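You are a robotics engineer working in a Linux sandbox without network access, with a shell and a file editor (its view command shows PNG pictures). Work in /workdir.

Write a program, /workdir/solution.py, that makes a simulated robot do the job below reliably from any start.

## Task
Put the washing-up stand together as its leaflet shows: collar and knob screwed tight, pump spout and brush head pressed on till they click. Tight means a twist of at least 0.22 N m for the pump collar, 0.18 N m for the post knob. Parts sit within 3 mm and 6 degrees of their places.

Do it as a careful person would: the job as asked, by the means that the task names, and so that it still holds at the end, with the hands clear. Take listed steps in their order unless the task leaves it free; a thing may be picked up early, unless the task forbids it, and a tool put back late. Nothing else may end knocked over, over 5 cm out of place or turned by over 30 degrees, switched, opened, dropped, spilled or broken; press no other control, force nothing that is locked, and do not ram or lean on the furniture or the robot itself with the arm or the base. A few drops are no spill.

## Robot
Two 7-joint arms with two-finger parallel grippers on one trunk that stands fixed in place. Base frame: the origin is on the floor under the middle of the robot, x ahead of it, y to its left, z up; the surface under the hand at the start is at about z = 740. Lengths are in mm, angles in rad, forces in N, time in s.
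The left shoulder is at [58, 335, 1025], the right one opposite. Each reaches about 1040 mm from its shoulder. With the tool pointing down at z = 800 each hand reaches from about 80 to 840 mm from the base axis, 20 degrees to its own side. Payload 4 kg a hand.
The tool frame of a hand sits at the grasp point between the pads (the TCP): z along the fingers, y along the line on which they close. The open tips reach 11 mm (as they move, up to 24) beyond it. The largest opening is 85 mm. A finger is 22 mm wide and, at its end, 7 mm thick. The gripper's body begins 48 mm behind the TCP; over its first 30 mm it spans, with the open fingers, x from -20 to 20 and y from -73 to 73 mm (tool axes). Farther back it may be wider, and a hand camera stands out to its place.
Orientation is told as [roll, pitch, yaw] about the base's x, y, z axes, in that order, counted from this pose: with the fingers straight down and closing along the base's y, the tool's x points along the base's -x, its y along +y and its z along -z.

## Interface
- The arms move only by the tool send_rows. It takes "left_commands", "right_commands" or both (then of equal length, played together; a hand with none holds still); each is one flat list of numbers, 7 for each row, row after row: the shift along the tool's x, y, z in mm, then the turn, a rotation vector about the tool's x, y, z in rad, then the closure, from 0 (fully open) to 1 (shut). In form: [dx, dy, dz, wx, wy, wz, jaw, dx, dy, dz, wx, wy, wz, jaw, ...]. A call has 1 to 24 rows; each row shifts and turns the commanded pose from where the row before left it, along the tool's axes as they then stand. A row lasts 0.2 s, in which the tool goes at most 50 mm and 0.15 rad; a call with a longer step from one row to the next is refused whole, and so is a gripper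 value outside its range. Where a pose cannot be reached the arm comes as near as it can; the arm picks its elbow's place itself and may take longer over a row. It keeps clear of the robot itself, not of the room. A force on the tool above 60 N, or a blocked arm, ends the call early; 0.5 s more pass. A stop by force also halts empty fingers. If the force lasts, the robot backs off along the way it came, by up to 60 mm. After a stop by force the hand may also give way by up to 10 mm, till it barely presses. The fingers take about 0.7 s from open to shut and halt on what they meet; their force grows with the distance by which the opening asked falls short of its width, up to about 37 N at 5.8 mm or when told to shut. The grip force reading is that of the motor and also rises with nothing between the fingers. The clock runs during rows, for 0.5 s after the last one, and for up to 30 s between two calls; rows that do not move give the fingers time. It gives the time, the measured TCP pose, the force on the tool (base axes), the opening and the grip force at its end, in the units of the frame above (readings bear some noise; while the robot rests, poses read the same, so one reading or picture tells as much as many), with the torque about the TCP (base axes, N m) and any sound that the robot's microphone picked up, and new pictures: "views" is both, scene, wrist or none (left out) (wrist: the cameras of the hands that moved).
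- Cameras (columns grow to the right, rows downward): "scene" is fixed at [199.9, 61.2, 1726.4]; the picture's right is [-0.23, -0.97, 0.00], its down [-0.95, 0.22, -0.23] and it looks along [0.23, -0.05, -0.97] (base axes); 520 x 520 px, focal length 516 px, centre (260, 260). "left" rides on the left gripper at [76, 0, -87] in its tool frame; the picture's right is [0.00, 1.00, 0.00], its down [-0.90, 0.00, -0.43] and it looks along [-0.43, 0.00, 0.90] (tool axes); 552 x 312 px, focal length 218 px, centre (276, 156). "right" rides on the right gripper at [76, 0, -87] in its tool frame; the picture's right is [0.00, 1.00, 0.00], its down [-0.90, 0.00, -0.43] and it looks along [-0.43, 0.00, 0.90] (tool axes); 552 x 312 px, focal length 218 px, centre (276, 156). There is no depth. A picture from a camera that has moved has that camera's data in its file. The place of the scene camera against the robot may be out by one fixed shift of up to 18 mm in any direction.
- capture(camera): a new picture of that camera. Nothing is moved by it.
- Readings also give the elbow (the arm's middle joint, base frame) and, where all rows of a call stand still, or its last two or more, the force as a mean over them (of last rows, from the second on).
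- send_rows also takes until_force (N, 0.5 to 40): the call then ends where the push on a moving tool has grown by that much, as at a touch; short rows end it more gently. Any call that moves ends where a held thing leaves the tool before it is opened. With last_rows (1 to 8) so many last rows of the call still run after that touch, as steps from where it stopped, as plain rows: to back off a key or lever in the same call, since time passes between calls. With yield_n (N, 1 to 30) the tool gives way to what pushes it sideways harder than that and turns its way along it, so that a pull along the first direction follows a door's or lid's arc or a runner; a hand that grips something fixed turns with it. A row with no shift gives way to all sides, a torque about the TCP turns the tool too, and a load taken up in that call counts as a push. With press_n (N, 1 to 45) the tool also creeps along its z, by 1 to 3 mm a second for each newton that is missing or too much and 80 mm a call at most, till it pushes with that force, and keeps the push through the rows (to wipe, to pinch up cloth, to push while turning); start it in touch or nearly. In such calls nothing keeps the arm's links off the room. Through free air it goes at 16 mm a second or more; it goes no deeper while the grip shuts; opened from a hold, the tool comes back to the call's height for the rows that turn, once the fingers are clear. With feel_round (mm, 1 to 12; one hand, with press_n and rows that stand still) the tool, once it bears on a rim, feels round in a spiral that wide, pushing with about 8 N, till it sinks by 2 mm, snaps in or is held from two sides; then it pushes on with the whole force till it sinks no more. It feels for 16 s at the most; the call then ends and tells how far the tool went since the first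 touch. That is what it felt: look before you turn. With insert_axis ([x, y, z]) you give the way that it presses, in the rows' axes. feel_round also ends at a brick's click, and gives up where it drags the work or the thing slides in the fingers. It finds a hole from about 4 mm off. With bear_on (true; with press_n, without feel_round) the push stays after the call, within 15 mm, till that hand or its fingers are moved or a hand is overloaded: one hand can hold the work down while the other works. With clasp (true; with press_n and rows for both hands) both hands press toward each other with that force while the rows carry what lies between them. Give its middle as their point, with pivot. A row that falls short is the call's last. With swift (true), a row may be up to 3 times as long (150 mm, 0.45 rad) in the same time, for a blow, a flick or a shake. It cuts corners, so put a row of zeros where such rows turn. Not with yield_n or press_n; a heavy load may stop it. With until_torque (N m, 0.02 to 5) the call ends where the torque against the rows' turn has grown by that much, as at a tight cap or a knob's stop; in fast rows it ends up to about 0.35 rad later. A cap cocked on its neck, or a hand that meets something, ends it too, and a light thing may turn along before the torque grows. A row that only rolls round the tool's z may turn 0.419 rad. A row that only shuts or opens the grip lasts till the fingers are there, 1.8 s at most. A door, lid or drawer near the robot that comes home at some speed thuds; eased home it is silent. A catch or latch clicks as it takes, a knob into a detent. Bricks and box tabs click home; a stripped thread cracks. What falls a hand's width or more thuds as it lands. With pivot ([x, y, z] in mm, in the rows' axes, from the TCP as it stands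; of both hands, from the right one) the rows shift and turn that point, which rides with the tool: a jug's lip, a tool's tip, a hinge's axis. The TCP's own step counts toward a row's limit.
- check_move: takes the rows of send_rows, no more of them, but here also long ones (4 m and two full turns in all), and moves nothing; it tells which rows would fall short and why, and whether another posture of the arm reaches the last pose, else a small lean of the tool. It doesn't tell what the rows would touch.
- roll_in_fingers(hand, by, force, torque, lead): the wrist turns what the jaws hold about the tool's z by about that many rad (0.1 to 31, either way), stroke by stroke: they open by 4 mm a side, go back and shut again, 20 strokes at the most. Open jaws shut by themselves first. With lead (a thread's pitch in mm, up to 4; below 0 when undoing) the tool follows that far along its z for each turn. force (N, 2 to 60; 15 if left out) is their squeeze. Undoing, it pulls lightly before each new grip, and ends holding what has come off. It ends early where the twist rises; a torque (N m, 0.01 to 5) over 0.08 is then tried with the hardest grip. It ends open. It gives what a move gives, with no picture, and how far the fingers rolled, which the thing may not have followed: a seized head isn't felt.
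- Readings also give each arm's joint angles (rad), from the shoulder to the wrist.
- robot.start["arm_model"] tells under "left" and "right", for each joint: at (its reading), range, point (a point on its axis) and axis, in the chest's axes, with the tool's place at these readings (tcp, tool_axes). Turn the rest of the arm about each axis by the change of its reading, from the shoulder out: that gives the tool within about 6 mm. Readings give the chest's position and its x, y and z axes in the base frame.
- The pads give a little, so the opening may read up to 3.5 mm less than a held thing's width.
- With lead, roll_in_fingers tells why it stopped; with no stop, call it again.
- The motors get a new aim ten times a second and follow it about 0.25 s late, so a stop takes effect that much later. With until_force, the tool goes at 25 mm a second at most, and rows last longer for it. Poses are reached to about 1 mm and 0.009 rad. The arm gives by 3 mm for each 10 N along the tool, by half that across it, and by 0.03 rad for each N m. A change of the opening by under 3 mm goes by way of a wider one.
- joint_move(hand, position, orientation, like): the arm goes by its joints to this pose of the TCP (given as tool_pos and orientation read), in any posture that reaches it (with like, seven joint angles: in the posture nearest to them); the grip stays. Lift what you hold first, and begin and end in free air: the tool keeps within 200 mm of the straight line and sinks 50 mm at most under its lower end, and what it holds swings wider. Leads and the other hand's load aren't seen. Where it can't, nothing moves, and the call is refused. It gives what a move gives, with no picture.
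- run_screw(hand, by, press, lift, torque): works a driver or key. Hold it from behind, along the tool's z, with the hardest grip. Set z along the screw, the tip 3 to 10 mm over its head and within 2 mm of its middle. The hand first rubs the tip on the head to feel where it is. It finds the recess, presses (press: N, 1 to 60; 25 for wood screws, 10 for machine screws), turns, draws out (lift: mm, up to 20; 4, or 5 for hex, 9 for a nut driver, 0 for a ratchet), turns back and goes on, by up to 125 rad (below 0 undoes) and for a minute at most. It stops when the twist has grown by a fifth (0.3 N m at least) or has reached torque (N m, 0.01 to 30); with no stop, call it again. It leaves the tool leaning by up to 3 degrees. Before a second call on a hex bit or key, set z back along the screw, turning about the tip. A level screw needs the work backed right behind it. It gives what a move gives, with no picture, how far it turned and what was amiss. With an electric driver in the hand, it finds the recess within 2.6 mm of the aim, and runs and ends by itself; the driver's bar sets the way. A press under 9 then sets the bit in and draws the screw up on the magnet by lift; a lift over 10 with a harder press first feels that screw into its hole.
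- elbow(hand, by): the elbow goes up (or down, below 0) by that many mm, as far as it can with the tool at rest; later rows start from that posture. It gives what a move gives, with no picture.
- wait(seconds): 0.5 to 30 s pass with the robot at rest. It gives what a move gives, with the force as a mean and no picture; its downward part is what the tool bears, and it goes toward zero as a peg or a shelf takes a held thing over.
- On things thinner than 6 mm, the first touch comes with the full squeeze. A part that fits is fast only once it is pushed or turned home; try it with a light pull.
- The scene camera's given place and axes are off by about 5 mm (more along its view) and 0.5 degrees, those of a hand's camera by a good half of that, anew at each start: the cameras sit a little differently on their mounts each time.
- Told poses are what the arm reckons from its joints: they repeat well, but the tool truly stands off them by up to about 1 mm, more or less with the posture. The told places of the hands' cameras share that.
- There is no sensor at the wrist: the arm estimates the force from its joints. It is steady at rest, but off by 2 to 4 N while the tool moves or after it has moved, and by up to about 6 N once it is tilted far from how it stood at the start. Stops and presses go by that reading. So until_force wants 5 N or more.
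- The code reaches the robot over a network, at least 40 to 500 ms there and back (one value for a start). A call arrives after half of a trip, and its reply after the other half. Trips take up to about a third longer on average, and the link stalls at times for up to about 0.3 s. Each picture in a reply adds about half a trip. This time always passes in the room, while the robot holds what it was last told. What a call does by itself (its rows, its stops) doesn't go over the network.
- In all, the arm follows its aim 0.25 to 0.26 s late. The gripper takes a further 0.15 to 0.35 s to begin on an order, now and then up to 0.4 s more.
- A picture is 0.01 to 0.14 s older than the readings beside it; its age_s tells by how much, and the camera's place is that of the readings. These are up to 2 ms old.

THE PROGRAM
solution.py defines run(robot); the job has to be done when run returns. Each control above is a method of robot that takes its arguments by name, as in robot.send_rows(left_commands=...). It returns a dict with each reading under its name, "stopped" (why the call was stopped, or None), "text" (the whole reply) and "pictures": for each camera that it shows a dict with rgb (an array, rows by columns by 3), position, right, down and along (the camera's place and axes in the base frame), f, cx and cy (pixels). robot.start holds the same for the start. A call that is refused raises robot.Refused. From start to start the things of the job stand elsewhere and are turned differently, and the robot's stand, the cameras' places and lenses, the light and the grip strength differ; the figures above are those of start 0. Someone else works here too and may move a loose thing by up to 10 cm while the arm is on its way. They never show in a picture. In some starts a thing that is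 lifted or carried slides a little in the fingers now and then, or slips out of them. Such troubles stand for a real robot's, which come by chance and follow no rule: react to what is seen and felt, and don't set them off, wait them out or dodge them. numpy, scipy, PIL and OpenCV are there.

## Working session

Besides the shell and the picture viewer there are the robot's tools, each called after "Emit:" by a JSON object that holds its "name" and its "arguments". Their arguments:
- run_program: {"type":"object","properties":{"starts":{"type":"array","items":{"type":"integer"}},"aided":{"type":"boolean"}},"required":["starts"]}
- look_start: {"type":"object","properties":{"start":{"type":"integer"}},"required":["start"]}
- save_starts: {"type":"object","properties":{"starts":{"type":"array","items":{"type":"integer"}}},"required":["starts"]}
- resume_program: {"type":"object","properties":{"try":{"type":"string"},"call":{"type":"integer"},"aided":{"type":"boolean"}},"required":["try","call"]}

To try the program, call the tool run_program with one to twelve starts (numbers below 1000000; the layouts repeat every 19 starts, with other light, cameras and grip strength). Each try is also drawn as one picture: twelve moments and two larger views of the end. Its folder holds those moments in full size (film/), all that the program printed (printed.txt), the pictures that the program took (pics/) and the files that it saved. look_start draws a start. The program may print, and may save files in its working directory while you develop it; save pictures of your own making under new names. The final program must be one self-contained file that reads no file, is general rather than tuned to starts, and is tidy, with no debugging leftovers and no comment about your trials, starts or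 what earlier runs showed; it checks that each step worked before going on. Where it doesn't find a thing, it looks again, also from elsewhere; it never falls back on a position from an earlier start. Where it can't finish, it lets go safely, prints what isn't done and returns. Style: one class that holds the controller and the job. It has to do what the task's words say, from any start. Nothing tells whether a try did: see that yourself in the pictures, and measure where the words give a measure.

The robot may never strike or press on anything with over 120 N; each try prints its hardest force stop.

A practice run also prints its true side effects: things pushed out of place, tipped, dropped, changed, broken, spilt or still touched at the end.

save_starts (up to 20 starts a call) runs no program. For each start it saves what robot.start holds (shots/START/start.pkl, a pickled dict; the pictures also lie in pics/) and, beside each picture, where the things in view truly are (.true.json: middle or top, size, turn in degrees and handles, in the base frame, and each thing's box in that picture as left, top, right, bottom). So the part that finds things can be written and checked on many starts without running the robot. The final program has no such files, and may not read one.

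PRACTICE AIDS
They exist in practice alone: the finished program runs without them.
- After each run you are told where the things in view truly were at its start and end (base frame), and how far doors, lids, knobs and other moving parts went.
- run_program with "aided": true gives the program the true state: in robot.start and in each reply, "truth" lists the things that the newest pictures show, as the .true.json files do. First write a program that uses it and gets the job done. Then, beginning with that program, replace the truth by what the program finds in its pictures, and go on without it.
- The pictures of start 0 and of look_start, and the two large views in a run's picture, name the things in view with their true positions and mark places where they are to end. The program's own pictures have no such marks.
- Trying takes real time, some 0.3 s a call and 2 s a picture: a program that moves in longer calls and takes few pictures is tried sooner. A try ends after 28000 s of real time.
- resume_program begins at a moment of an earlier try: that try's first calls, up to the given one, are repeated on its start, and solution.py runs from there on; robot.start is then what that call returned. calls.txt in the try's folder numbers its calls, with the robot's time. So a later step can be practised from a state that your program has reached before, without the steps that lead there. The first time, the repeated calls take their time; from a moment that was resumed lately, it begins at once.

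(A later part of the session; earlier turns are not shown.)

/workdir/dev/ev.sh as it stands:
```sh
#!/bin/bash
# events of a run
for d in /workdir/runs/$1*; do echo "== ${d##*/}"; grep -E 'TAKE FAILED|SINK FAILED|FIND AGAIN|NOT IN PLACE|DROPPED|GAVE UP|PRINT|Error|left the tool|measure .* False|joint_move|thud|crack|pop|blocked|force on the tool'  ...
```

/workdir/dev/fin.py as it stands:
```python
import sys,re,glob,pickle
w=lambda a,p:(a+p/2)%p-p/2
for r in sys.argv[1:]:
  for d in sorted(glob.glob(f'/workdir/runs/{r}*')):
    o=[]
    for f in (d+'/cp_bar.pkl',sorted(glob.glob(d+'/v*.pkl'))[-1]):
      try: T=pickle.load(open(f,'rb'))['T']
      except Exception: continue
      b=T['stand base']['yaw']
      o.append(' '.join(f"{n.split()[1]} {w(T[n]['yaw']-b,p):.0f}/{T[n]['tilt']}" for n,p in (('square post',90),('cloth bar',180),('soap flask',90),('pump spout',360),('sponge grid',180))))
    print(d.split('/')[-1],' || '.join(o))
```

```bash
cd /workdir && awk '/checkpoint flask/{p=1} p' runs/028_start115/log.txt | grep -v "^  view\|joint_move" | cut -c1-230 | head -90
```

```text
== checkpoint flask call 153 t 303.3
take grid right 6.3 tilt 0 spare 24 to [486.  67. 760.]
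  #154 306s  r 1r | 379.6 -521.5 1198.7 | -0.1 0.0 -180.0 F 2 -1 2 Tz -0.01 g 72.4 j -0.5,0.2,0.1,1.2,-0.0,1.8,0.6 u 0.01 el -364
  #155 311s  l 23r | 420.7 371.2 1248.3 | 0.2 -0.1 179.8 F 0 -2 0 Tz -0.07 g 66.5 j 0.1,0.2,0.4,1.0,-0.1,2.0,0.2 u 0.52 el 325
  #156 312s  l 1r | 420.8 369.9 1250.1 | 0.1 -0.1 179.8 F -1 0 -2 Tz 0.01 g 66.5 j 0.1,0.2,0.4,1.0,-0.1,2.0,0.2 u 0.53 el 325
  #157 313s  r 4r | 369.8 -468.3 1184.6 | 0.0 0.0 179.5 F 0 -2 2 Tz 0.19 g 72.4 j -0.4,0.1,0.1,1.3,-0.0,1.7,0.4 u 0.82 el -345
  #162 321s  r 3r | 358.2 -408.8 1168.5 | 0.5 -0.3 -179.6 F 0 0 2 Tz -0.23 g 72.4 j -1.6,0.1,-1.4,1.4,0.1,1.7,0.2 u 0.51 el -366
  #164 324s  r 7r | 323.9 -226.0 1118.9 | 0.4 -0.1 -169.0 F 2 0 2 Tz -0.01 g 72.4 j -1.6,0.1,-2.1,1.7,0.1,1.5,-0.2 u 0.69 el -364
  #167 330s  r 13r | 268.5 69.5 1037.8 | 0.3 0.1 -170.8 F 1 0 2 Tz 0.14 g 72.4 j 0.5,0.5,-1.0,1.4,0.5,1.4,-1.4 u 0.52 el -241
  #171 337s  r 6r | 268.7 68.7 799.0 | 0.3 -0.2 -170.7 F 1 -4 3 Tz -0.09 g 72.4 j 1.1,0.7,0.0,1.8,-0.0,0.7,-0.9 u 0.01 el -103
  #174 340s  r 6r | 328.4 110.9 799.3 | 0.1 0.0 -171.2 F 0 -1 3 Tz 0.08 g 72.4 j 1.0,0.8,0.0,1.6,-0.0,0.8,-0.9 u 0.01 el -83
measure grid True [35, 36] 0.89[ 0.3 -0.1  0.4] at [327.9 110.5 748.4] y9.3 l0.0 | err [-1.1 -0.5  0.4] y9.0 l0
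  #177 344s  r 7r until_force=9 | 327.9 110.3 768.8 | -0.4 0.1 -170.7 F 1 0 2 Tz 0.07 g 72.4 j 1.0,0.8,0.0,1.6,-0.0,0.7,-0.8 u 0.01 el -72
  #178 346s  r 1r | 327.9 110.3 769.1 | -0.4 0.2 -170.7 F -1 1 3 Tz 0.11 g 47.9 j 1.0,0.8,0.0,1.6,-0.0,0.7,-0.8 u 0.01 el -72
measure grid* True [37] 0.96[-0.  -0.2  0. ] at [327.8 110.6 748.4] y9.3 l0.4 | err [-1.2 -0.4  0.4] y9.0 l0
  #181 348s  r 3r | 327.6 110.3 791.3 | -0.4 0.2 -170.7 F 2 0 3 Tz -0.19 g 47.9 j 1.0,0.8,0.0,1.6,-0.0,0.8,-0.8 u 0.01 el -82
held grid [-0.08 -0.19 14.67] [-0.   -0.17  0.  ] force 45.0
  #182 352s  r 16r | 526.3 61.2 816.7 | -0.1 -0.1 -99.8 F 1 0 1 Tz 0.0 g 47.9 j 0.6,0.9,-0.3,1.1,0.3,1.1,0.5 u 0.2 el -155
  #185 355s  r 5r | 488.2 66.4 817.7 | 0.0 0.3 -99.8 F 0 -1 3 Tz 0.02 g 0.0 j 0.6,0.9,-0.3,1.3,0.3,1.0,0.5 u 0.21 el -155 stopped in row 5 (right hand): the held thing left the tool; the commanded pose is now the measured one
FIND AGAIN grid at [488.2  66.5 797. ] y80.2 l0.1 | err [-11.8   1.5  25. ] y80.0 l10
  #187 361s  r 21r | 417.4 66.3 1019.5 | -0.2 0.2 -180.0 F 1 0 2 Tz -0.16 g 0.0 j 0.8,0.6,-0.0,1.2,0.0,1.4,-0.9 u 0.03 el -172
  #190 364s  r 8r | 508.6 136.8 1019.5 | 0.0 0.0 -179.9 F 1 -1 1 Tz -0.04 g 0.0 j 0.8,0.9,-0.0,0.5,0.0,1.7,-0.8 u 0.02 el -92
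  #193 368s  r 9r | 507.5 -3.8 1020.8 | 0.0 0.0 -179.9 F 0 0 3 Tz -0.05 g 0.0 j 0.6,0.6,-0.0,1.1,0.0,1.4,-0.6 u 0.03 el -196
search grid True 26s [39, 40, 41] 0@-0:0.53 0@26:0.78 0@70:0.39 90@-0:0.61 90@26:0.47 90@70:0.45 90@-0:0.43 90@26:0.42 90@70:0.55 0@26:0.78 0.78 at [499.   64.5 774. ] y79.4 l0.0 | err [-1.  -0.5  2. ] y80.0 l10
  #196 395s  l 1r | 420.2 369.7 1250.1 | 0.1 -0.1 -179.7 F 0 0 1 Tz 0.16 g 85.0 j 0.1,0.2,0.4,1.0,-0.1,2.0,0.2 u 0.53 el 325
  #197 399s  r 13r | 442.4 -261.5 1121.2 | 0.1 0.0 -172.5 F 2 0 1 Tz 0.02 g 0.0 j 0.2,0.2,0.0,1.4,-0.0,1.5,-0.0 u 0.0 el -321
  #198 402s  r 13r | 377.8 -518.8 1201.7 | 0.2 0.0 179.8 F 2 0 2 Tz 0.0 g 0.0 j -0.3,0.1,0.3,1.2,-0.0,1.8,0.6 u 0.05 el -353
  #199 405s  l 15r | 473.1 165.9 1109.7 | 0.3 0.1 90.8 F 2 1 0 Tz 0.15 g 85.0 j 0.4,0.3,-0.0,1.3,0.0,1.6,1.2 u 0.26 el 290
  #200 409s  l 14r | 499.1 64.9 819.6 | 0.3 0.0 50.9 F -1 0 0 Tz 0.07 g 85.0 j 0.5,0.7,-0.1,1.6,0.1,0.8,1.6 u 0.11 el 210
  #203 415s  l 20r | 498.5 64.1 848.4 | 0.1 0.1 148.3 F 3 -1 0 Tz 0.13 g 85.0 j 0.7,0.7,0.3,1.6,-0.2,0.9,0.2 u 0.16 el 159
  #206 421s  l 20r | 498.3 63.3 819.1 | 0.0 0.1 -114.4 F 1 0 0 Tz 0.22 g 85.0 j 1.0,0.8,0.7,1.6,-0.6,1.0,-1.2 u 0.46 el 84
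search grid True 21s [42, 43, 44] 0@-0:0.30 0@26:0.54 90@-0:0.29 90@26:0.29 90@-0:0.26 90@26:0.32 10@20:0.91 0.91 at [498.8  64.7 772.1] y79.5 l9.9 | err [-1.2 -0.3  0.1] y80.0 l10
FIND AGAIN grid at [498.8  64.7 772.1] y79.5 l9.9 | err [-1.2 -0.3  0.1] y80.0 l10
  #209 449s  l 19r | 430.9 64.6 1020.0 | -0.2 0.0 -179.6 F 2 1 1 Tz 0.07 g 85.0 j 1.0,0.4,0.6,1.5,-0.2,1.3,-0.4 u 0.23 el 193
  #212 453s  l 8r | 520.7 135.5 1019.8 | 0.3 -0.2 179.9 F 0 0 -1 Tz 0.16 g 85.0 j 0.7,0.5,0.6,1.3,-0.3,1.4,-0.2 u 0.25 el 197
  #215 457s  l 9r | 518.9 -6.4 1020.4 | -0.3 0.4 180.0 F 1 0 1 Tz 0.18 g 85.0 j 0.9,0.7,0.5,1.0,-0.3,1.5,-0.4 u 0.24 el 129
search grid True 21s [45, 46, 47] 0@-0:0.27 0@26:0.80 0@70:0.40 90@-0:0.64 90@26:0.52 90@70:0.44 90@-0:0.68 90@26:0.52 90@70:0.41 0@26:0.80 0.8 at [498.4  64.8 774. ] y79.5 l0.0 | err [-1.6 -0.2  2. ] y80.0 l10
  #218 480s  l 1r | 519.1 -6.6 1020.6 | -0.3 0.4 180.0 F 2 0 0 Tz 0.08 g 85.0 j 0.9,0.7,0.5,1.0,-0.3,1.5,-0.4 u 0.24 el 129
  #219 484s  l 15r | 505.4 41.5 1019.6 | -0.1 0.3 93.8 F 2 -1 1 Tz 0.08 g 85.0 j 0.7,0.5,0.2,1.2,-0.1,1.4,1.0 u 0.08 el 196
  #220 487s  l 14r | 498.5 64.7 818.2 | -0.1 0.4 50.8 F 2 -1 0 Tz 0.15 g 85.0 j 0.6,0.7,0.0,1.6,-0.0,0.8,1.7 u 0.01 el 187
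  #223 493s  l 20r | 498.9 64.9 848.3 | -0.1 -0.2 148.4 F 1 0 0 Tz 0.06 g 85.0 j 0.8,0.7,0.5,1.6,-0.4,1.0,0.3 u 0.29 el 129
  #226 498s  l 18r | 498.5 64.1 868.6 | 0.2 0.0 -114.2 F 2 -1 2 Tz 0.11 g 85.0 j 1.1,0.8,0.9,1.6,-0.7,1.1,-1.1 u 0.59 el 69
  #230 504s  l 2r | 497.7 64.3 819.1 | 0.0 0.0 -114.1 F 1 0 1 Tz 0.05 g 85.0 j 0.6,0.7,0.1,1.6,-0.1,0.8,-1.6 u 0.04 el 177
search grid True 22s [48, 49, 50] 0@-0:0.29 0@26:0.56 90@-0:0.60 90@26:0.28 90@-0:0.26 90@26:0.31 10@20:0.91 0.91 at [498.8  64.7 772.2] y79.6 l9.9 | err [-1.2 -0.3  0.2] y80.0 l10
FIND AGAIN grid at [498.8  64.7 772.2] y79.6 l9.9 | err [-1.2 -0.3  0.2] y80.0 l10
  #233 534s  l 19r | 431.2 65.9 1019.6 | 0.4 -0.1 179.8 F 3 0 0 Tz 0.18 g 85.0 j 0.5,0.4,-0.1,1.5,0.0,1.3,-0.7 u 0.08 el 259
  #236 538s  l 8r | 520.5 134.7 1020.4 | -0.1 -0.1 179.9 F 0 1 1 Tz 0.09 g 85.0 j 0.3,0.5,-0.1,1.3,0.0,1.4,-0.4 u 0.14 el 270
  #239 541s  l 9r | 520.4 -5.6 1019.2 | -0.2 -0.1 -179.9 F 0 1 0 Tz 0.14 g 85.0 j 0.6,0.7,-0.1,1.0,0.1,1.5,-0.7 u 0.06 el 192
search grid True 19s [51, 52, 53] 0@-0:0.27 0@26:0.81 0@70:0.37 90@-0:0.41 90@26:0.50 90@70:0.49 90@-0:0.41 90@26:0.46 90@70:0.37 0@26:0.81 0.81 at [498.8  64.3 774. ] y79.5 l0.0 | err [-1.2 -0.7  2. ] y80.0 l10
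  #242 562s  l 1r | 520.4 -5.6 1019.1 | -0.2 0.0 -179.9 F 2 1 0 Tz 0.14 g 85.0 j 0.6,0.7,-0.1,1.0,0.1,1.5,-0.7 u 0.06 el 193
  #243 566s  l 15r | 506.0 41.4 1018.9 | -0.4 0.0 93.6 F 2 -2 -2 Tz 0.14 g 85.0 j 0.3,0.6,-0.5,1.2,0.3,1.4,0.7 u 0.25 el 262
  #244 569s  l 14r | 498.9 63.2 819.4 | -0.1 0.0 50.6 F 2 1 1 Tz 0.14 g 85.0 j 0.2,0.8,-0.6,1.6,0.5,0.9,1.3 u 0.41 el 270
  #247 575s  l 20r | 499.4 64.4 849.4 | 0.2 0.0 148.3 F 0 1 0 Tz 0.05 g 85.0 j 0.5,0.7,-0.1,1.5,0.1,0.9,-0.1 u 0.1 el 218
  #250 580s  l 20r | 499.1 63.8 819.3 | -0.2 -0.1 -114.2 F 1 -1 0 Tz 0.08 g 85.0 j 0.7,0.7,0.3,1.6,-0.3,0.9,-1.5 u 0.17 el 148
search grid True 21s [54, 55, 56] 0@-0:0.31 0@26:0.55 90@-0:0.31 90@26:0.28 90@-0:0.28 90@26:0.33 10@20:0.91 0.91 at [498.8  64.5 772.2] y79.5 l10.1 | err [-1.2 -0.5  0.2] y80.0 l10
FIND AGAIN grid at [498.8  64.5 772.2] y79.5 l10.1 | err [-1.2 -0.5  0.2] y80.0 l10
  #253 612s  l 19r | 429.9 63.5 1019.2 | -0.1 0.4 -179.7 F 1 0 0 Tz 0.18 g 85.0 j 0.7,0.4,0.1,1.5,-0.0,1.3,-0.6 u 0.02 el 239
  #256 615s  l 8r | 520.4 134.0 1019.9 | -0.1 -0.2 179.8 F 1 -1 0 Tz 0.11 g 85.0 j 0.5,0.5,0.1,1.3,-0.1,1.4,-0.4 u 0.04 el 247
  #259 618s  l 9r | 520.1 -6.3 1020.8 | 0.1 0.1 -179.9 F 2 1 0 Tz 0.12 g 85.0 j 0.7,0.7,0.1,1.0,-0.1,1.5,-0.6 u 0.03 el 176
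search grid True 27s [57, 58, 59] 0@-0:0.33 0@26:0.80 0@70:0.38 90@-0:0.59 90@26:0.48 90@70:0.47 90@-0:0.39 90@26:0.50 90@70:0.38 0@26:0.80 0.8 at [498.5  64.4 774. ] y79.5 l0.0 | err [-1.5 -0.6  2. ] y80.0 l10
  #262 647s  l 1r | 520.1 -5.9 1020.7 | 0.1 0.1 -179.9 F 2 -2 1 Tz 0.09 g 85.0 j 0.7,0.7,0.1,1.0,-0.1,1.5,-0.6 u 0.03 el 176
  #263 651s  l 15r | 506.7 40.6 1020.3 | 0.0 0.1 93.7 F 1 2 0 Tz 0.05 g 85.0 j 0.4,0.6,-0.3,1.2,0.1,1.4,0.8 u 0.14 el 240
  #264 654s  l 14r | 498.6 65.1 817.7 | 0.1 0.0 50.9 F 0 0 -1 Tz 0.28 g 85.0 j 0.3,0.8,-0.3,1.6,0.3,0.9,1.5 u 0.25 el 241
  #267 660s  l 20r | 499.6 63.6 849.4 | 0.2 0.0 148.3 F 1 0 1 Tz 0.09 g 85.0 j 0.6,0.7,0.0,1.6,-0.0,0.9,0.0 u 0.02 el 191
  #270 666s  l 20r | 498.5 64.5 818.4 | 0.0 0.3 -114.3 F 0 0 0 Tz 0.17 g 85.0 j 0.8,0.8,0.5,1.6,-0.4,0.9,-1.4 u 0.31 el 118
search grid True 25s [60, 61, 62] 0@-0:0.32 0@26:0.54 90@-0:0.39 90@26:0.27 90@-0:0.23 90@26:0.32 10@20:0.92 0.92 at [498.8  64.6 772.1] y79.5 l10.1 | err [-1.2 -0.4  0.1] y80.0 l10
PRINT Stopped: neither hand can bring the grid to its place. Not done: grid, pot, insert, handle, collar, spout, head, post, bar, knob
withdraw left
  #273 702s  l 24r | 419.0 370.5 1249.5 | 0.2 0.1 -179.9 F 2 -1 0 Tz 0.21 g 85.0 j 0.3,0.2,0.5,1.0,-0.1,2.0,0.2 u 0.46 el 316
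withdraw right
```

```bash
cd /workdir; sed -i 's/|joint_move//' dev/ev.sh; dev/ev.sh 028 150 10 | grep -v "start100\|spout at .*err \[ [78]"; python3 dev/fin.py 028; grep -c leant runs/028*/log.txt | grep -v ":0"
```

```text
FIND AGAIN base at [538.8 37.2 753. ] y-90.9 l0.0 | err [55.8 -9.8 -0. ] y-89.0 l0
#297 550s l heard: thud stopped in row 11 (left hand): the held thing left the tool; the commanded pose is now the measured one
FIND AGAIN collar at [546. 144.8 906.5] y8.6 l0.2 | err [-102. -26.2 158.5] y22.0 l0
#331 619s l heard: thud stopped in row 11 (left hand): the held thing left the tool; the commanded pose is now the measured one
FIND AGAIN collar at [556.9 143.1 905.7] y18.1 l0.4 | err [-81.1 -24.9 157.7] y56.0 l0
measure spout False [88, 89] 0.39[1.3 0.3 0. ] at [458.4 314.7 752.1] y-42.7 l0.0 | err [ 71.4 221.7 0.1] y85.0 l0
PRINT Stopped: the spout is not to be seen. Not done: spout, head, post, bar, knob
== 028_start104
measure collar False [57, 58] 0.42[ 0.2 0.3 -0. ] at [532.2 318.9 748. ] y-4.9 l0.0 | err [-94.8 15.9 -0. ] y-139.0 l0
FIND AGAIN collar at [532.2 318.9 748. ] y-4.9 l0.0 | err [-94.8 15.9 -0. ] y-139.0 l0
PRINT The stand is assembled.
== 028_start109
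measure handle False [76, 77] 0.15[0. 0. 0.] at [586.7 118.7 820.2] y32.1 l0.1 | err [-0.3 -0.3 0.2] y-137.0 l0
#460 866s l heard: thud
measure knob False [97, 98] 0.08[0.4 0.3 0. ] 0.13[-8.3 0.1 -0.6] at [540.1 31.7 937.5] y-102.9 l0.0 | err [ 0.1 -65.3 161.5] y-175.0 l180
FIND AGAIN knob at [540.1 31.7 937.5] y-102.9 l0.0 | err [ 0.1 -65.3 161.5] y-175.0 l180
PRINT The stand is assembled.
== 028_start112
PRINT The stand is assembled.
== 028_start113
FIND AGAIN flask at [551.2 76.6 787. ] y31.7 l0.0 | err [-15.8 62.6 -0. ] y123.0 l0
TAKE FAILED flask
PRINT The stand is assembled.
== 028_start114
PRINT The stand is assembled.
== 028_start115
SINK FAILED flask at [465. -14.4 812.2] y79.9 l3.0 | err [-1. -0.4 12.2] y-10.0 l4
SINK FAILED flask at [461.5 -13.8 802.4] y80.2 l0.4 | err [-1.5 0.2 2.4] y-10.0 l2
#185 355s r stopped in row 5 (right hand): the held thing left the tool; the commanded pose is now the measured one
FIND AGAIN grid at [488.2 66.5 797. ] y80.2 l0.1 | err [-11.8 1.5 25. ] y80.0 l10
FIND AGAIN grid at [498.8 64.7 772.1] y79.5 l9.9 | err [-1.2 -0.3 0.1] y80.0 l10
FIND AGAIN grid at [498.8 64.7 772.2] y79.6 l9.9 | err [-1.2 -0.3 0.2] y80.0 l10
FIND AGAIN grid at [498.8 64.5 772.2] y79.5 l10.1 | err [-1.2 -0.5 0.2] y80.0 l10
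PRINT Stopped: neither hand can bring the grid to its place. Not done: grid, pot, insert, handle, collar, spout, head, post, bar, knob
== 028_start116
#486 917s l stopped in row 15 (left hand): the held thing left the tool; the commanded pose is now the measured one
FIND AGAIN knob at [470.6 232.9 971.4] y-56.2 l0.3 | err [ 204.6 -148.1 222.4] y-161.0 l0
FIND AGAIN knob at [268.3 380.6 753. ] y64.6 l90.0 | err [ 2.3 -0.4 4. ] y-161.0 l0
measure knob* False [103] 0.47[ 0. -0.1 0. ] at [267.7 381.5 753. ] y-157.5 l90.0 | err [1.7 0.5 3. ] y-161.0 l0
TAKE FAILED knob
measure knob* False [110] 0.47[0.5 0. 0. ] at [ 359.9 -198.6 753. ] y93.6 l90.0 | err [-0.1 1.4 3. ] y86.0 l0
TAKE FAILED knob
measure knob False [111, 112] 0.41[-0.9 3.3 -0.3] 0.43[-0.9 3.1 -0.2] at [ 360.4 -198.6 753. ] y93.5 l90.0 | err [0.4 1.4 4. ] y86.0 l0
FIND AGAIN knob at [ 360.4 -198.6 753. ] y93.5 l90.0 | err [0.4 1.4 4. ] y86.0 l0
PRINT The stand is assembled.
== 028_start117
FIND AGAIN base at [512.1 57.1 753. ] y-92.5 l0.0 | err [-10.9 -48.9 -0. ] y-92.0 l0
PRINT The stand is assembled.
== 028_start118
PRINT The stand is assembled.
== 028_start119
#104 238s l stopped in row 10 (left hand): the held thing left the tool; the commanded pose is now the measured one
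FIND AGAIN flask at [514.7 162.9 834.4] y85.9 l0.3 | err [-42.3 -21.1 49.4] y163.0 l67
PRINT The stand is assembled.
== 028_start123
measure pot* False [39, 40] 0.23[ 0.6 -0.2 -0. ] 0.37[6.1 0. 0.8] at [454.4 23.4 809. ] y31.2 l0.3 | err [ 0.4 0.4 21. ] y101.0 l0
SINK FAILED pot at [455.7 23.5 793.7] y34.5 l0.2 | err [-0.3 -0.5 20.7] y105.0 l0
measure pot* False [42, 43] 0.24[ 0.5 -0. -0. ] 0.38[ 6.1 -0. 0.4] at [454.7 23.6 809.2] y30.9 l0.3 | err [ 0.7 -0.4 21.2] y102.0 l0
SINK FAILED pot at [454. 22.1 793.5] y32.3 l0.3 | err [-0. 0.1 20.5] y103.0 l0
measure pot* False [45, 46] 0.21[ 0.3 -0.2 -0. ] 0.35[ 7.3 -0. -0.8] at [454.4 23.4 809.6] y31.2 l0.4 | err [-0.6 0.4 20.6] y102.0 l4
SINK FAILED pot at [455. 23.5 788.9] y31.7 l1.2 | err [ 1. -0.5 15.9] y103.0 l1
measure pot* False [48, 49] 0.26[ 0.3 -0.2 0. ] 0.47[ 5.1 -0.1 2.3] at [454.6 23.7 809.4] y31.1 l0.3 | err [ 1.6 -1.3 19.4] y102.0 l1
SINK FAILED pot at [454.1 20.9 792.6] y32.7 l1.0 | err [ 1.1 -1.1 19.6] y104.0 l1
measure pot* False [51] 0.19[0.2 0.1 0. ] 0.40[ 4.4 -0.1 3.8] at [345.3 328. 782.9] y75.2 l0.3 | err [ 1.3 -0. 18.9] y146.0 l1
FIND AGAIN pot at [345. 329. 761.] y75.0 l0.0 | err [ 2. 0. -0.] y146.0 l0
028_start100 post -14/0 bar -1/0 flask 1/0 spout 174/0 grid 0/0
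028_start104 post 0/0 bar 0/0 flask 0/0 spout 0/0 grid 0/0 || post -1/0 bar -1/0 flask 0/0 spout 0/0 grid 0/0
028_start109 post 0/0 bar 0/0 flask 1/0 spout -3/0 grid 0/0 || post -2/0 bar -2/0 flask 1/0 spout -3/0 grid 0/0
028_start112 post 0/0 bar 0/0 flask 1/0 spout -1/0 grid 0/0 || post -1/0 bar -2/0 flask 1/0 spout -1/0 grid 0/0
028_start113 post 0/0 bar 1/0 flask 1/0 spout 0/0 grid 0/0 || post -1/0 bar -2/0 flask 1/0 spout 0/0 grid 0/0
028_start114 post 1/0 bar 0/0 flask 1/0 spout 0/0 grid 0/0 || post -1/0 bar -1/0 flask 1/0 spout 0/0 grid 0/0
028_start115 post -2/0 bar 26/0 flask 0/0 spout -169/0 grid 0/10
028_start116 post 0/0 bar 1/0 flask 1/0 spout 0/0 grid 0/0 || post -2/0 bar -2/0 flask 1/0 spout 0/0 grid 0/0
028_start117 post 0/0 bar 0/0 flask 0/0 spout -1/0 grid 0/0 || post -2/0 bar -2/0 flask 0/0 spout -1/0 grid 0/0
028_start118 post 0/0 bar 0/0 flask 1/0 spout -1/0 grid 0/0 || post -2/0 bar -2/0 flask 1/0 spout 0/0 grid 0/0
028_start119 post 1/0 bar 0/0 flask 0/0 spout 0/0 grid 0/0 || post 0/0 bar -1/0 flask 0/0 spout 0/0 grid 0/0
028_start123 post 0/0 bar 0/0 flask 1/0 spout -2/0 grid 0/0 || post -2/0 bar -2/0 flask 1/0 spout -2/0 grid 0/0
```

```bash
cd /workdir && grep -h "spout" runs/028_start109/log.txt | cut -c1-220; cat dev/zoom.py; for d in runs/02[68]*; do echo ${d##*/} $(grep -m2 "search spout\|search knob" $d/log.txt | awk '{print $2,$5}') $(grep "measure spout" $d/log.txt | sed -E 's/measure (spout\*?) (True|False) \[[^]]*\] ([0-9.]+).*/\3/'); done
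```

```text
search spout True 36s 0.83 at [372.3 209.3 752.1] y-141.7 l0.0 | err [0.3 0.3 0.1] y-141.0 l0
take spout right 4.8 tilt 0 spare 24 to [590. -51. 864.]
measure spout True [64, 65] 0.81[ 0.2 -0.5  0.2] at [372.4 208.7 752.3] y-141.0 l0.0 | err [ 0.4 -0.3  0.3] y-141.0 l0
measure spout* True [66] 0.76[-0.4  0.1  0. ] at [372.8 208.6 752.3] y-140.7 l0.5 | err [ 0.8 -0.4  0.3] y-141.0 l0
held spout [-0.59  0.15 13.6 ] [ 0.   -0.   -0.28] force 39.9
measure spout* True [67, 68] 0.78[-0.4  0.   0. ] 0.84[-1.   0.   0.9] at [601.4 -52.2 910.6] y87.6 l0.2 | err [-0.6  0.8 -0.4] y84.0 l1
press spout [8.  1.8] {} left [-0.06 -0.03 -0.3 ] F [0.0, 1.8, 6.0]
measure spout True [69, 70] 0.62[-0.8 -0.1  0. ] 0.75[-0.3 -0.3  1.2] at [601.5 -51.4 877.5] y88.1 l1.0 | err [-0.5 -0.4  1.5] y89.0 l0
measure spout True [69, 70] 0.62[-0.8 -0.1  0. ] at [601.2 -50.7 876.1] y91.6 l0.0 | err [-0.8  0.3  0.1] y89.0 l0
in_place spout [-0.1  0.8  0. ] [-0.   0.  -0.4]
== checkpoint spout call 343 t 681.1
exec(open('/workdir/dev/off.py').read())
# zoom.py run:name:idx,idx ... -> crops round the part, raw | overlay
ims=[]
S=int(os.environ.get('S',260))
for arg in sys.argv[1:]:
    run,name,idx=arg.split(':'); d=glob.glob('/workdir/runs/'+run+'*')[0]
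    for i in eval('['+idx+']'):
        v=load_views(d,[i],True)[0][0]; P=make_parts()
        for n,(po,held,_) in v.rec['parts'].items(): P[n].pose=po; P[n].held=held
        ps=[p for p in P.values() if p.pose is not None]; t=P[name]
        if os.environ.get('FIT'): t.slack=np.array([5,5,0.3,0,0,.1]); fit([t],[v],ps,(4,3,2))
        px=project(v,carry(place_in(t,v),t.cloud))[0]; px=np.clip(px,0,v.size); c=(px.min(0)+px.max(0))/2; h=(px.max(0)-px.min(0)).max()/2+8
        s=max(2,int(np.ceil(S/2/h)))
        for things in ([],[t]):
            im=draw(v,things,ps,s,g=float(os.environ.get('G',0.6))); im=cv2.getRectSubPix(im,(int(2*h*s),)*2,tuple(float(x) for x in c*s))
            ims.append(cv2.resize(im,(S,S),interpolation=cv2.INTER_AREA))
mont(ims,int(os.environ.get('C',6)),'/workdir/pics/m.png')
026_start51 spout 0.75 knob 0.69 0.79 0.74 0.70 0.69 0.69
026_start81 spout 0.84 knob 0.78 0.85 0.83 0.85 0.73 0.73
026_start82 spout 0.84 knob 0.8 0.86 0.88 0.77 0.75 0.75
026_start83 spout 0.84 knob 0.81 0.84 0.86 0.85 0.78 0.78
026_start84 spout 0.78 knob 0.77 0.81 0.79 0.88 0.68 0.68
026_start86 spout 0.82 knob 0.76 0.79 0.84 0.83 0.75 0.75
026_start92 spout 0.82 knob 0.78 0.81 0.78 0.73 0.80 0.80
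026_start94 spout 0.79 knob 0.74 0.77 0.80 0.78 0.61 0.61
028_start100 spout 0.49 knob 0.66 0.39
028_start104 spout 0.84 knob 0.76 0.73 0.81 0.83 0.68 0.68
028_start109 spout 0.83 knob 0.81 0.81 0.76 0.78 0.62 0.62
028_start112 spout 0.79 knob 0.8 0.69 0.82 0.76 0.70 0.70
028_start113 spout 0.8 knob 0.74 0.77 0.83 0.80 0.62 0.62
028_start114 spout 0.82 knob 0.66 0.85 0.83 0.83 0.81 0.81
028_start115 spout 0.83 knob 0.83
028_start116 spout 0.87 knob 0.8 0.78 0.83 0.82 0.74 0.74
028_start117 spout 0.79 knob 0.77 0.75 0.83 0.82 0.69 0.69
028_start118 spout 0.81 knob 0.78 0.79 0.84 0.84 0.70 0.70
028_start119 spout 0.86 knob 0.79 0.77 0.82 0.83 0.72 0.72
028_start123 spout 0.87 knob 0.79 0.76 0.84 0.87 0.70 0.70
```

```bash
cd /workdir && awk '/checkpoint bar/{p=1} p' runs/028_start109/log.txt | grep -v "^  view\|joint_move" | sed -E 's/ j [-0-9.,]+ u [0-9.]+ el -?[0-9]+//' | cut -c1-250 | head -40; echo; awk '/checkpoint grid/{p=1} p' runs/028_start123/log.txt | grep -v "^  view\|joint_move" | sed -E 's/ j [-0-9.,]+ u [0-9.]+ el -?[0-9]+//' | cut -c1-200 | head -30
```

```text
== checkpoint bar call 436 t 822.7
take knob left 4.6 tilt 0 spare 24 to [539.  32. 928.]
  #437 825s  l 1r | 537.5 62.0 984.8 | -0.2 0.2 91.8 F 0 -1 -2 Tz 0.11 g 50.8
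  #438 830s  l 21r | 277.8 -144.5 805.0 | -0.2 -0.1 174.4 F 0 -1 -3 Tz -0.17 g 50.8
  #441 833s  l 6r | 344.6 -118.6 805.2 | -0.2 -0.1 174.4 F 1 -1 -2 Tz 0.06 g 50.8
measure knob True [92, 93] 0.57[-0.6  0.3  0.1] at [ 344.4 -118.3  749.6] y-20.7 l0.0 | err [-0.6  0.7  0.6] y-78.0 l0
  #444 837s  l 9r until_force=9 | 344.5 -118.8 765.7 | 0.3 -0.1 174.4 F 0 0 -2 Tz -0.02 g 50.8
  #445 838s  l 1r | 344.6 -118.9 766.2 | 0.3 0.0 174.4 F -1 0 -1 Tz 0.04 g 26.4
measure knob* True [94] 0.82[-0.2  0.  -0. ] at [ 344.1 -118.9  749.7] y-20.7 l0.3 | err [-0.9  0.1 -0.3] y-78.0 l0
  #448 841s  l 3r | 344.8 -118.7 788.3 | 0.3 0.0 174.4 F 0 -1 -3 Tz -0.02 g 26.4
held knob [-0.52  0.   16.55] [ 0.   -0.    0.07] force 40.1
  #449 846s  l 21r | 505.4 94.3 988.2 | 0.2 -0.1 92.0 F 1 -1 -2 Tz 0.19 g 26.4
  #452 849s  l 6r | 540.1 30.8 987.7 | -0.1 0.0 92.0 F -1 0 -2 Tz 0.1 g 26.4
measure knob* True [95, 96] 0.54[-2.3  0.1 -0. ] 0.52[-2.   0.1 -1.1] at [539.9  34.  971.4] y-102.9 l0.1 | err [-0.1  3.  -5.6] y-164.0 l0
measure base True [95, 96] 0.87[-0.3  0.2  0. ] at [574.7  32.7 753. ] y92.2 l0.0 | err [-0.3 -0.3  0. ] y92.0 l0
measure bar True [95, 96] 0.78[ 0.2 -0.3 -0. ] at [539.3  31.4 929. ] y91.9 l0.0 | err [ 0.3 -0.6 -0. ] y-88.0 l0
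  #455 852s  l 3r | 539.7 28.2 973.8 | -0.1 -0.1 92.5 F 1 -1 -2 Tz -0.04 g 26.4
  #456 853s  l 1r | 539.7 29.0 968.8 | -0.1 0.0 92.1 F 1 -1 -2 Tz 0.04 g 26.4
  #457 855s  l 10r press_n=5.8 | 539.9 29.1 960.1 | -0.5 0.1 92.1 F -1 -1 5 Tz 0.15 g 26.4
press knob [8.  2.1] {} left [0.58 0.42 6.05] F [-1.3, -1.0, 5.2]
  #458 856s  l 1r | 539.3 29.0 960.0 | -0.1 0.1 92.1 F -1 0 4 Tz 0.09 g 26.4
  #459 861s roll_in_fingers l by=0.3 force=60 lead=1 torque=0.243 | 539.1 28.9 956.2 | -0.1 0.3 75.0 F 0 0 -2 Tz -0.13 g 40.0 fingers rolled: 0.297 strokes: 1
  #460 866s  l 24r | 539.4 30.9 959.1 | -0.2 0.1 -143.7 F 0 0 -3 Tz -0.03 g 40.0 heard: thud
  #461 875s roll_in_fingers l by=2.3994943403811826 force=60 lead=1 torque=0.243 | 539.3 32.8 958.7 | 0.0 -0.2 79.0 F 0 0 -2 Tz -0.11 g 12.8 fingers rolled: 2.409 strokes: 2
  #462 880s  l 23r | 539.1 31.0 958.5 | 0.0 -0.2 -143.7 F 1 -2 -2 Tz -0.07 g 12.8
  #463 889s roll_in_fingers l by=2.39494505098404 force=60 lead=1 torque=0.243 | 539.5 30.7 958.7 | -0.1 -0.2 79.4 F -2 0 0 Tz -0.01 g 12.8 fingers rolled: 2.391 strokes: 2
  #464 894s  l 23r | 539.4 29.9 958.3 | -0.1 -0.1 -143.7 F 0 -2 -3 Tz -0.09 g 12.8
  #465 903s roll_in_fingers l by=2.397651428219219 force=60 lead=1 torque=0.243 | 540.1 30.8 958.4 | 0.0 0.1 79.0 F 0 -2 -3 Tz 0.07 g 12.8 fingers rolled: 2.391 strokes: 2
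  #466 909s  l 23r | 540.0 30.6 958.3 | -0.2 0.1 -143.6 F 0 0 -1 Tz -0.15 g 12.8
  #467 917s roll_in_fingers l by=2.4 force=60 lead=1 torque=0.243 | 540.1 31.9 958.2 | 0.0 0.0 78.9 F -1 -1 0 Tz 0.09 g 12.8 fingers rolled: 2.409 strokes: 2
  #468 922s  l 23r | 539.6 31.2 957.7 | 0.1 -0.1 -143.3 F -1 0 -2 Tz -0.21 g 12.8
  #469 931s roll_in_fingers l by=2.4 force=60 lead=1 torque=0.243 | 540.0 32.4 957.8 | -0.1 0.1 79.1 F 1 -1 -2 Tz 0.09 g 12.8 fingers rolled: 2.409 strokes: 2
  #470 936s  l 23r | 539.3 31.4 957.1 | -0.3 0.0 -143.5 F 0 -1 0 Tz -0.06 g 12.8
  #471 945s roll_in_fingers l by=2.4 force=60 lead=1 torque=0.243 | 539.8 31.3 957.4 | 0.2 -0.1 78.9 F -2 0 -2 Tz 0.05 g 12.8 fingers rolled: 2.409 strokes: 2
  #472 950s  l 23r | 539.4 31.2 957.6 | 0.1 0.2 -143.5 F 0 -1 -2 Tz -0.05 g 12.8
  #473 959s roll_in_fingers l by=2.4 force=60 lead=1 torque=0.243 | 539.4 31.4 956.7 | 0.1 0.0 79.2 F -1 -2 -2 Tz -0.1 g 12.8 fingers rolled: 2.409 strokes: 2
  #474 964s  l 23r | 539.5 31.2 956.9 | 0.0 0.1 -143.3 F 0 -2 -1 Tz -0.12 g 12.8
  #475 973s roll_in_fingers l by=2.4 force=60 lead=1 torque=0.243 | 539.8 32.8 957.0 | -0.4 0.0 79.1 F -1 -2 -1 Tz 0.05 g 12.8 fingers rolled: 2.409 strokes: 2
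  #476 978s  l 23r | 539.3 31.4 956.3 | 0.1 0.0 -143.9 F 0 -2 -3 Tz -0.01 g 12.8
  #477 986s roll_in_fingers l by=2.3928323137119927 force=60 lead=1 torque=0.243 | 539.9 31.0 956.5 | 0.1 0.1 79.3 F 0 0 -2 Tz 0.04 g 12.8 fingers rolled: 2.391 strokes: 2

== checkpoint grid call 148 t 276.8
take pot left 5.7 tilt 0 spare 24 to [454.  23. 752.]
  #149 281s  l 1r | 442.0 108.6 818.4 | 0.3 0.8 90.9 F 0 1 1 Tz 0.06 g 70.0
  #150 285s  l 17r | 283.1 -63.0 825.4 | -0.2 0.0 108.2 F -1 1 1 Tz 0.23 g 70.0
  #153 288s  l 6r | 334.2 -113.7 825.1 | -0.2 0.0 108.7 F 0 1 2 Tz 0.13 g 70.0
measure pot True [36, 37] 0.83[ 0.4  1.  -0.1] at [ 334.2 -113.2  760.9] y3.4 l0.0 | err [ 0.2 -0.2 -0.1] y73.0 l0
  #156 293s  l 11r until_force=9 | 334.4 -113.1 778.2 | 0.2 -0.1 108.2 F 0 1 1 Tz 0.27 g 70.0
  #157 295s  l 1r | 334.3 -113.1 778.3 | 0.2 -0.1 108.2 F 0 1 1 Tz 0.25 g 45.2
measure pot* True [38] 0.75[-0.5  0.1  0. ] at [ 334.  -112.7  760.9] y3.4 l0.2 | err [ 0.   0.3 -0.1] y73.0 l0
  #160 297s  l 3r | 334.7 -113.7 800.5 | 0.2 -0.1 108.3 F -1 0 -1 Tz 0.04 g 45.2
held pot [-0.44  0.08  9.35] [-0.    0.11 -0.22] force 31.4
  #161 300s  l 10r | 385.0 45.7 826.2 | 0.0 -0.3 136.0 F 0 -1 0 Tz 0.26 g 45.2
  #164 303s  l 6r | 454.9 23.2 825.9 | 0.0 0.1 136.0 F -1 1 0 Tz 0.22 g 45.2
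measure pot* False [39, 40] 0.23[ 0.6 -0.2 -0. ] 0.37[6.1 0.  0.8] at [454.4  23.4 809. ] y31.2 l0.3 | err [ 0.4  0.4 21. ] y101.0 l0
measure base True [39, 40] 0.93[0.2 0.1 0. ] at [467.  108.6 753. ] y-88.9 l0.0 | err [-0.  -0.4 -0. ] y-89.0 l0
  #167 306s  l 3r | 454.9 23.4 812.4 | 0.1 -0.4 136.0 F 0 1 0 Tz 0.23 g 45.2
  #168 307s  l 1r | 455.1 22.8 811.6 | -0.3 0.2 135.9 F -2 3 11 Tz 0.17 g 45.2
  #169 311s  l 15r press_n=7.3 | 455.3 22.6 811.6 | -0.3 0.2 135.9 F -1 3 7 Tz 0.12 g 45.2
press pot [8. 3.] {} left [ 0.63 -0.52 21.24] F [-1.3, 2.6, 6.6]
  #170 328s  l 5r press_n=7.3 feel_round=3 | 456.0 23.3 811.1 | -0.1 0.0 139.3 F -4 2 9 Tz 0.07 g 45.2 the left tool went since the first touch: [0.8, 0.7, -0.5]
press pot [8 1] {'feel_round': 3} left [ 1.1   0.16 20.75] F [-4.0, 2.1, 9.3]
SINK FAILED pot at [455.7  23.5 793.7] y34.5 l0.2 | err [-0.3 -0.5 20.7] y105.0 l0
  #173 330s  l 1r | 456.1 23.3 811.2 | 0.1 -0.1 139.7 F -3 0 4 Tz 0.01 g 45.2
  #174 331s  l 2r | 457.5 24.3 824.3 | -0.1 0.0 139.9 F 1 0 -2 Tz 0.07 g 45.2
  #175 333s  l 6r | 386.2 45.1 826.4 | -0.2 -0.4 135.6 F -2 2 1 Tz 0.18 g 45.2
  #178 336s  l 6r | 454.8 23.3 827.1 | -0.2 0.1 135.7 F 0 0 1 Tz 0.32 g 45.2
measure pot* False [42, 43] 0.24[ 0.5 -0.  -0. ] 0.38[ 6.1 -0.   0.4] at [454.7  23.6 809.2] y30.9 l0.3 | err [ 0.7 -0.4 21.2] y102.0 l0
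measure base True [42, 43] 0.94[-0.2 -0.1  0. ] at [466.8 108.6 753. ] y-88.8 l0.0 | err [-0.2 -0.4 -0. ] y-89.0 l0
  #181 339s  l 3r | 454.4 22.7 811.9 | 0.3 0.1 136.2 F -1 0 1 Tz 0.29 g 45.2
  #182 340s  l 1r | 455.1 22.4 811.2 | 0.0 -0.3 135.7 F -4 2 8 Tz 0.24 g 45.2
```

```bash
cd /workdir && python3 dev/zoom.py 028_start109:spout:66,67,68,69,70 028_start123:pot:38,39,40 028_start116:knob:103 028_start109:knob:94,95,96
```

```text
(no output)
```

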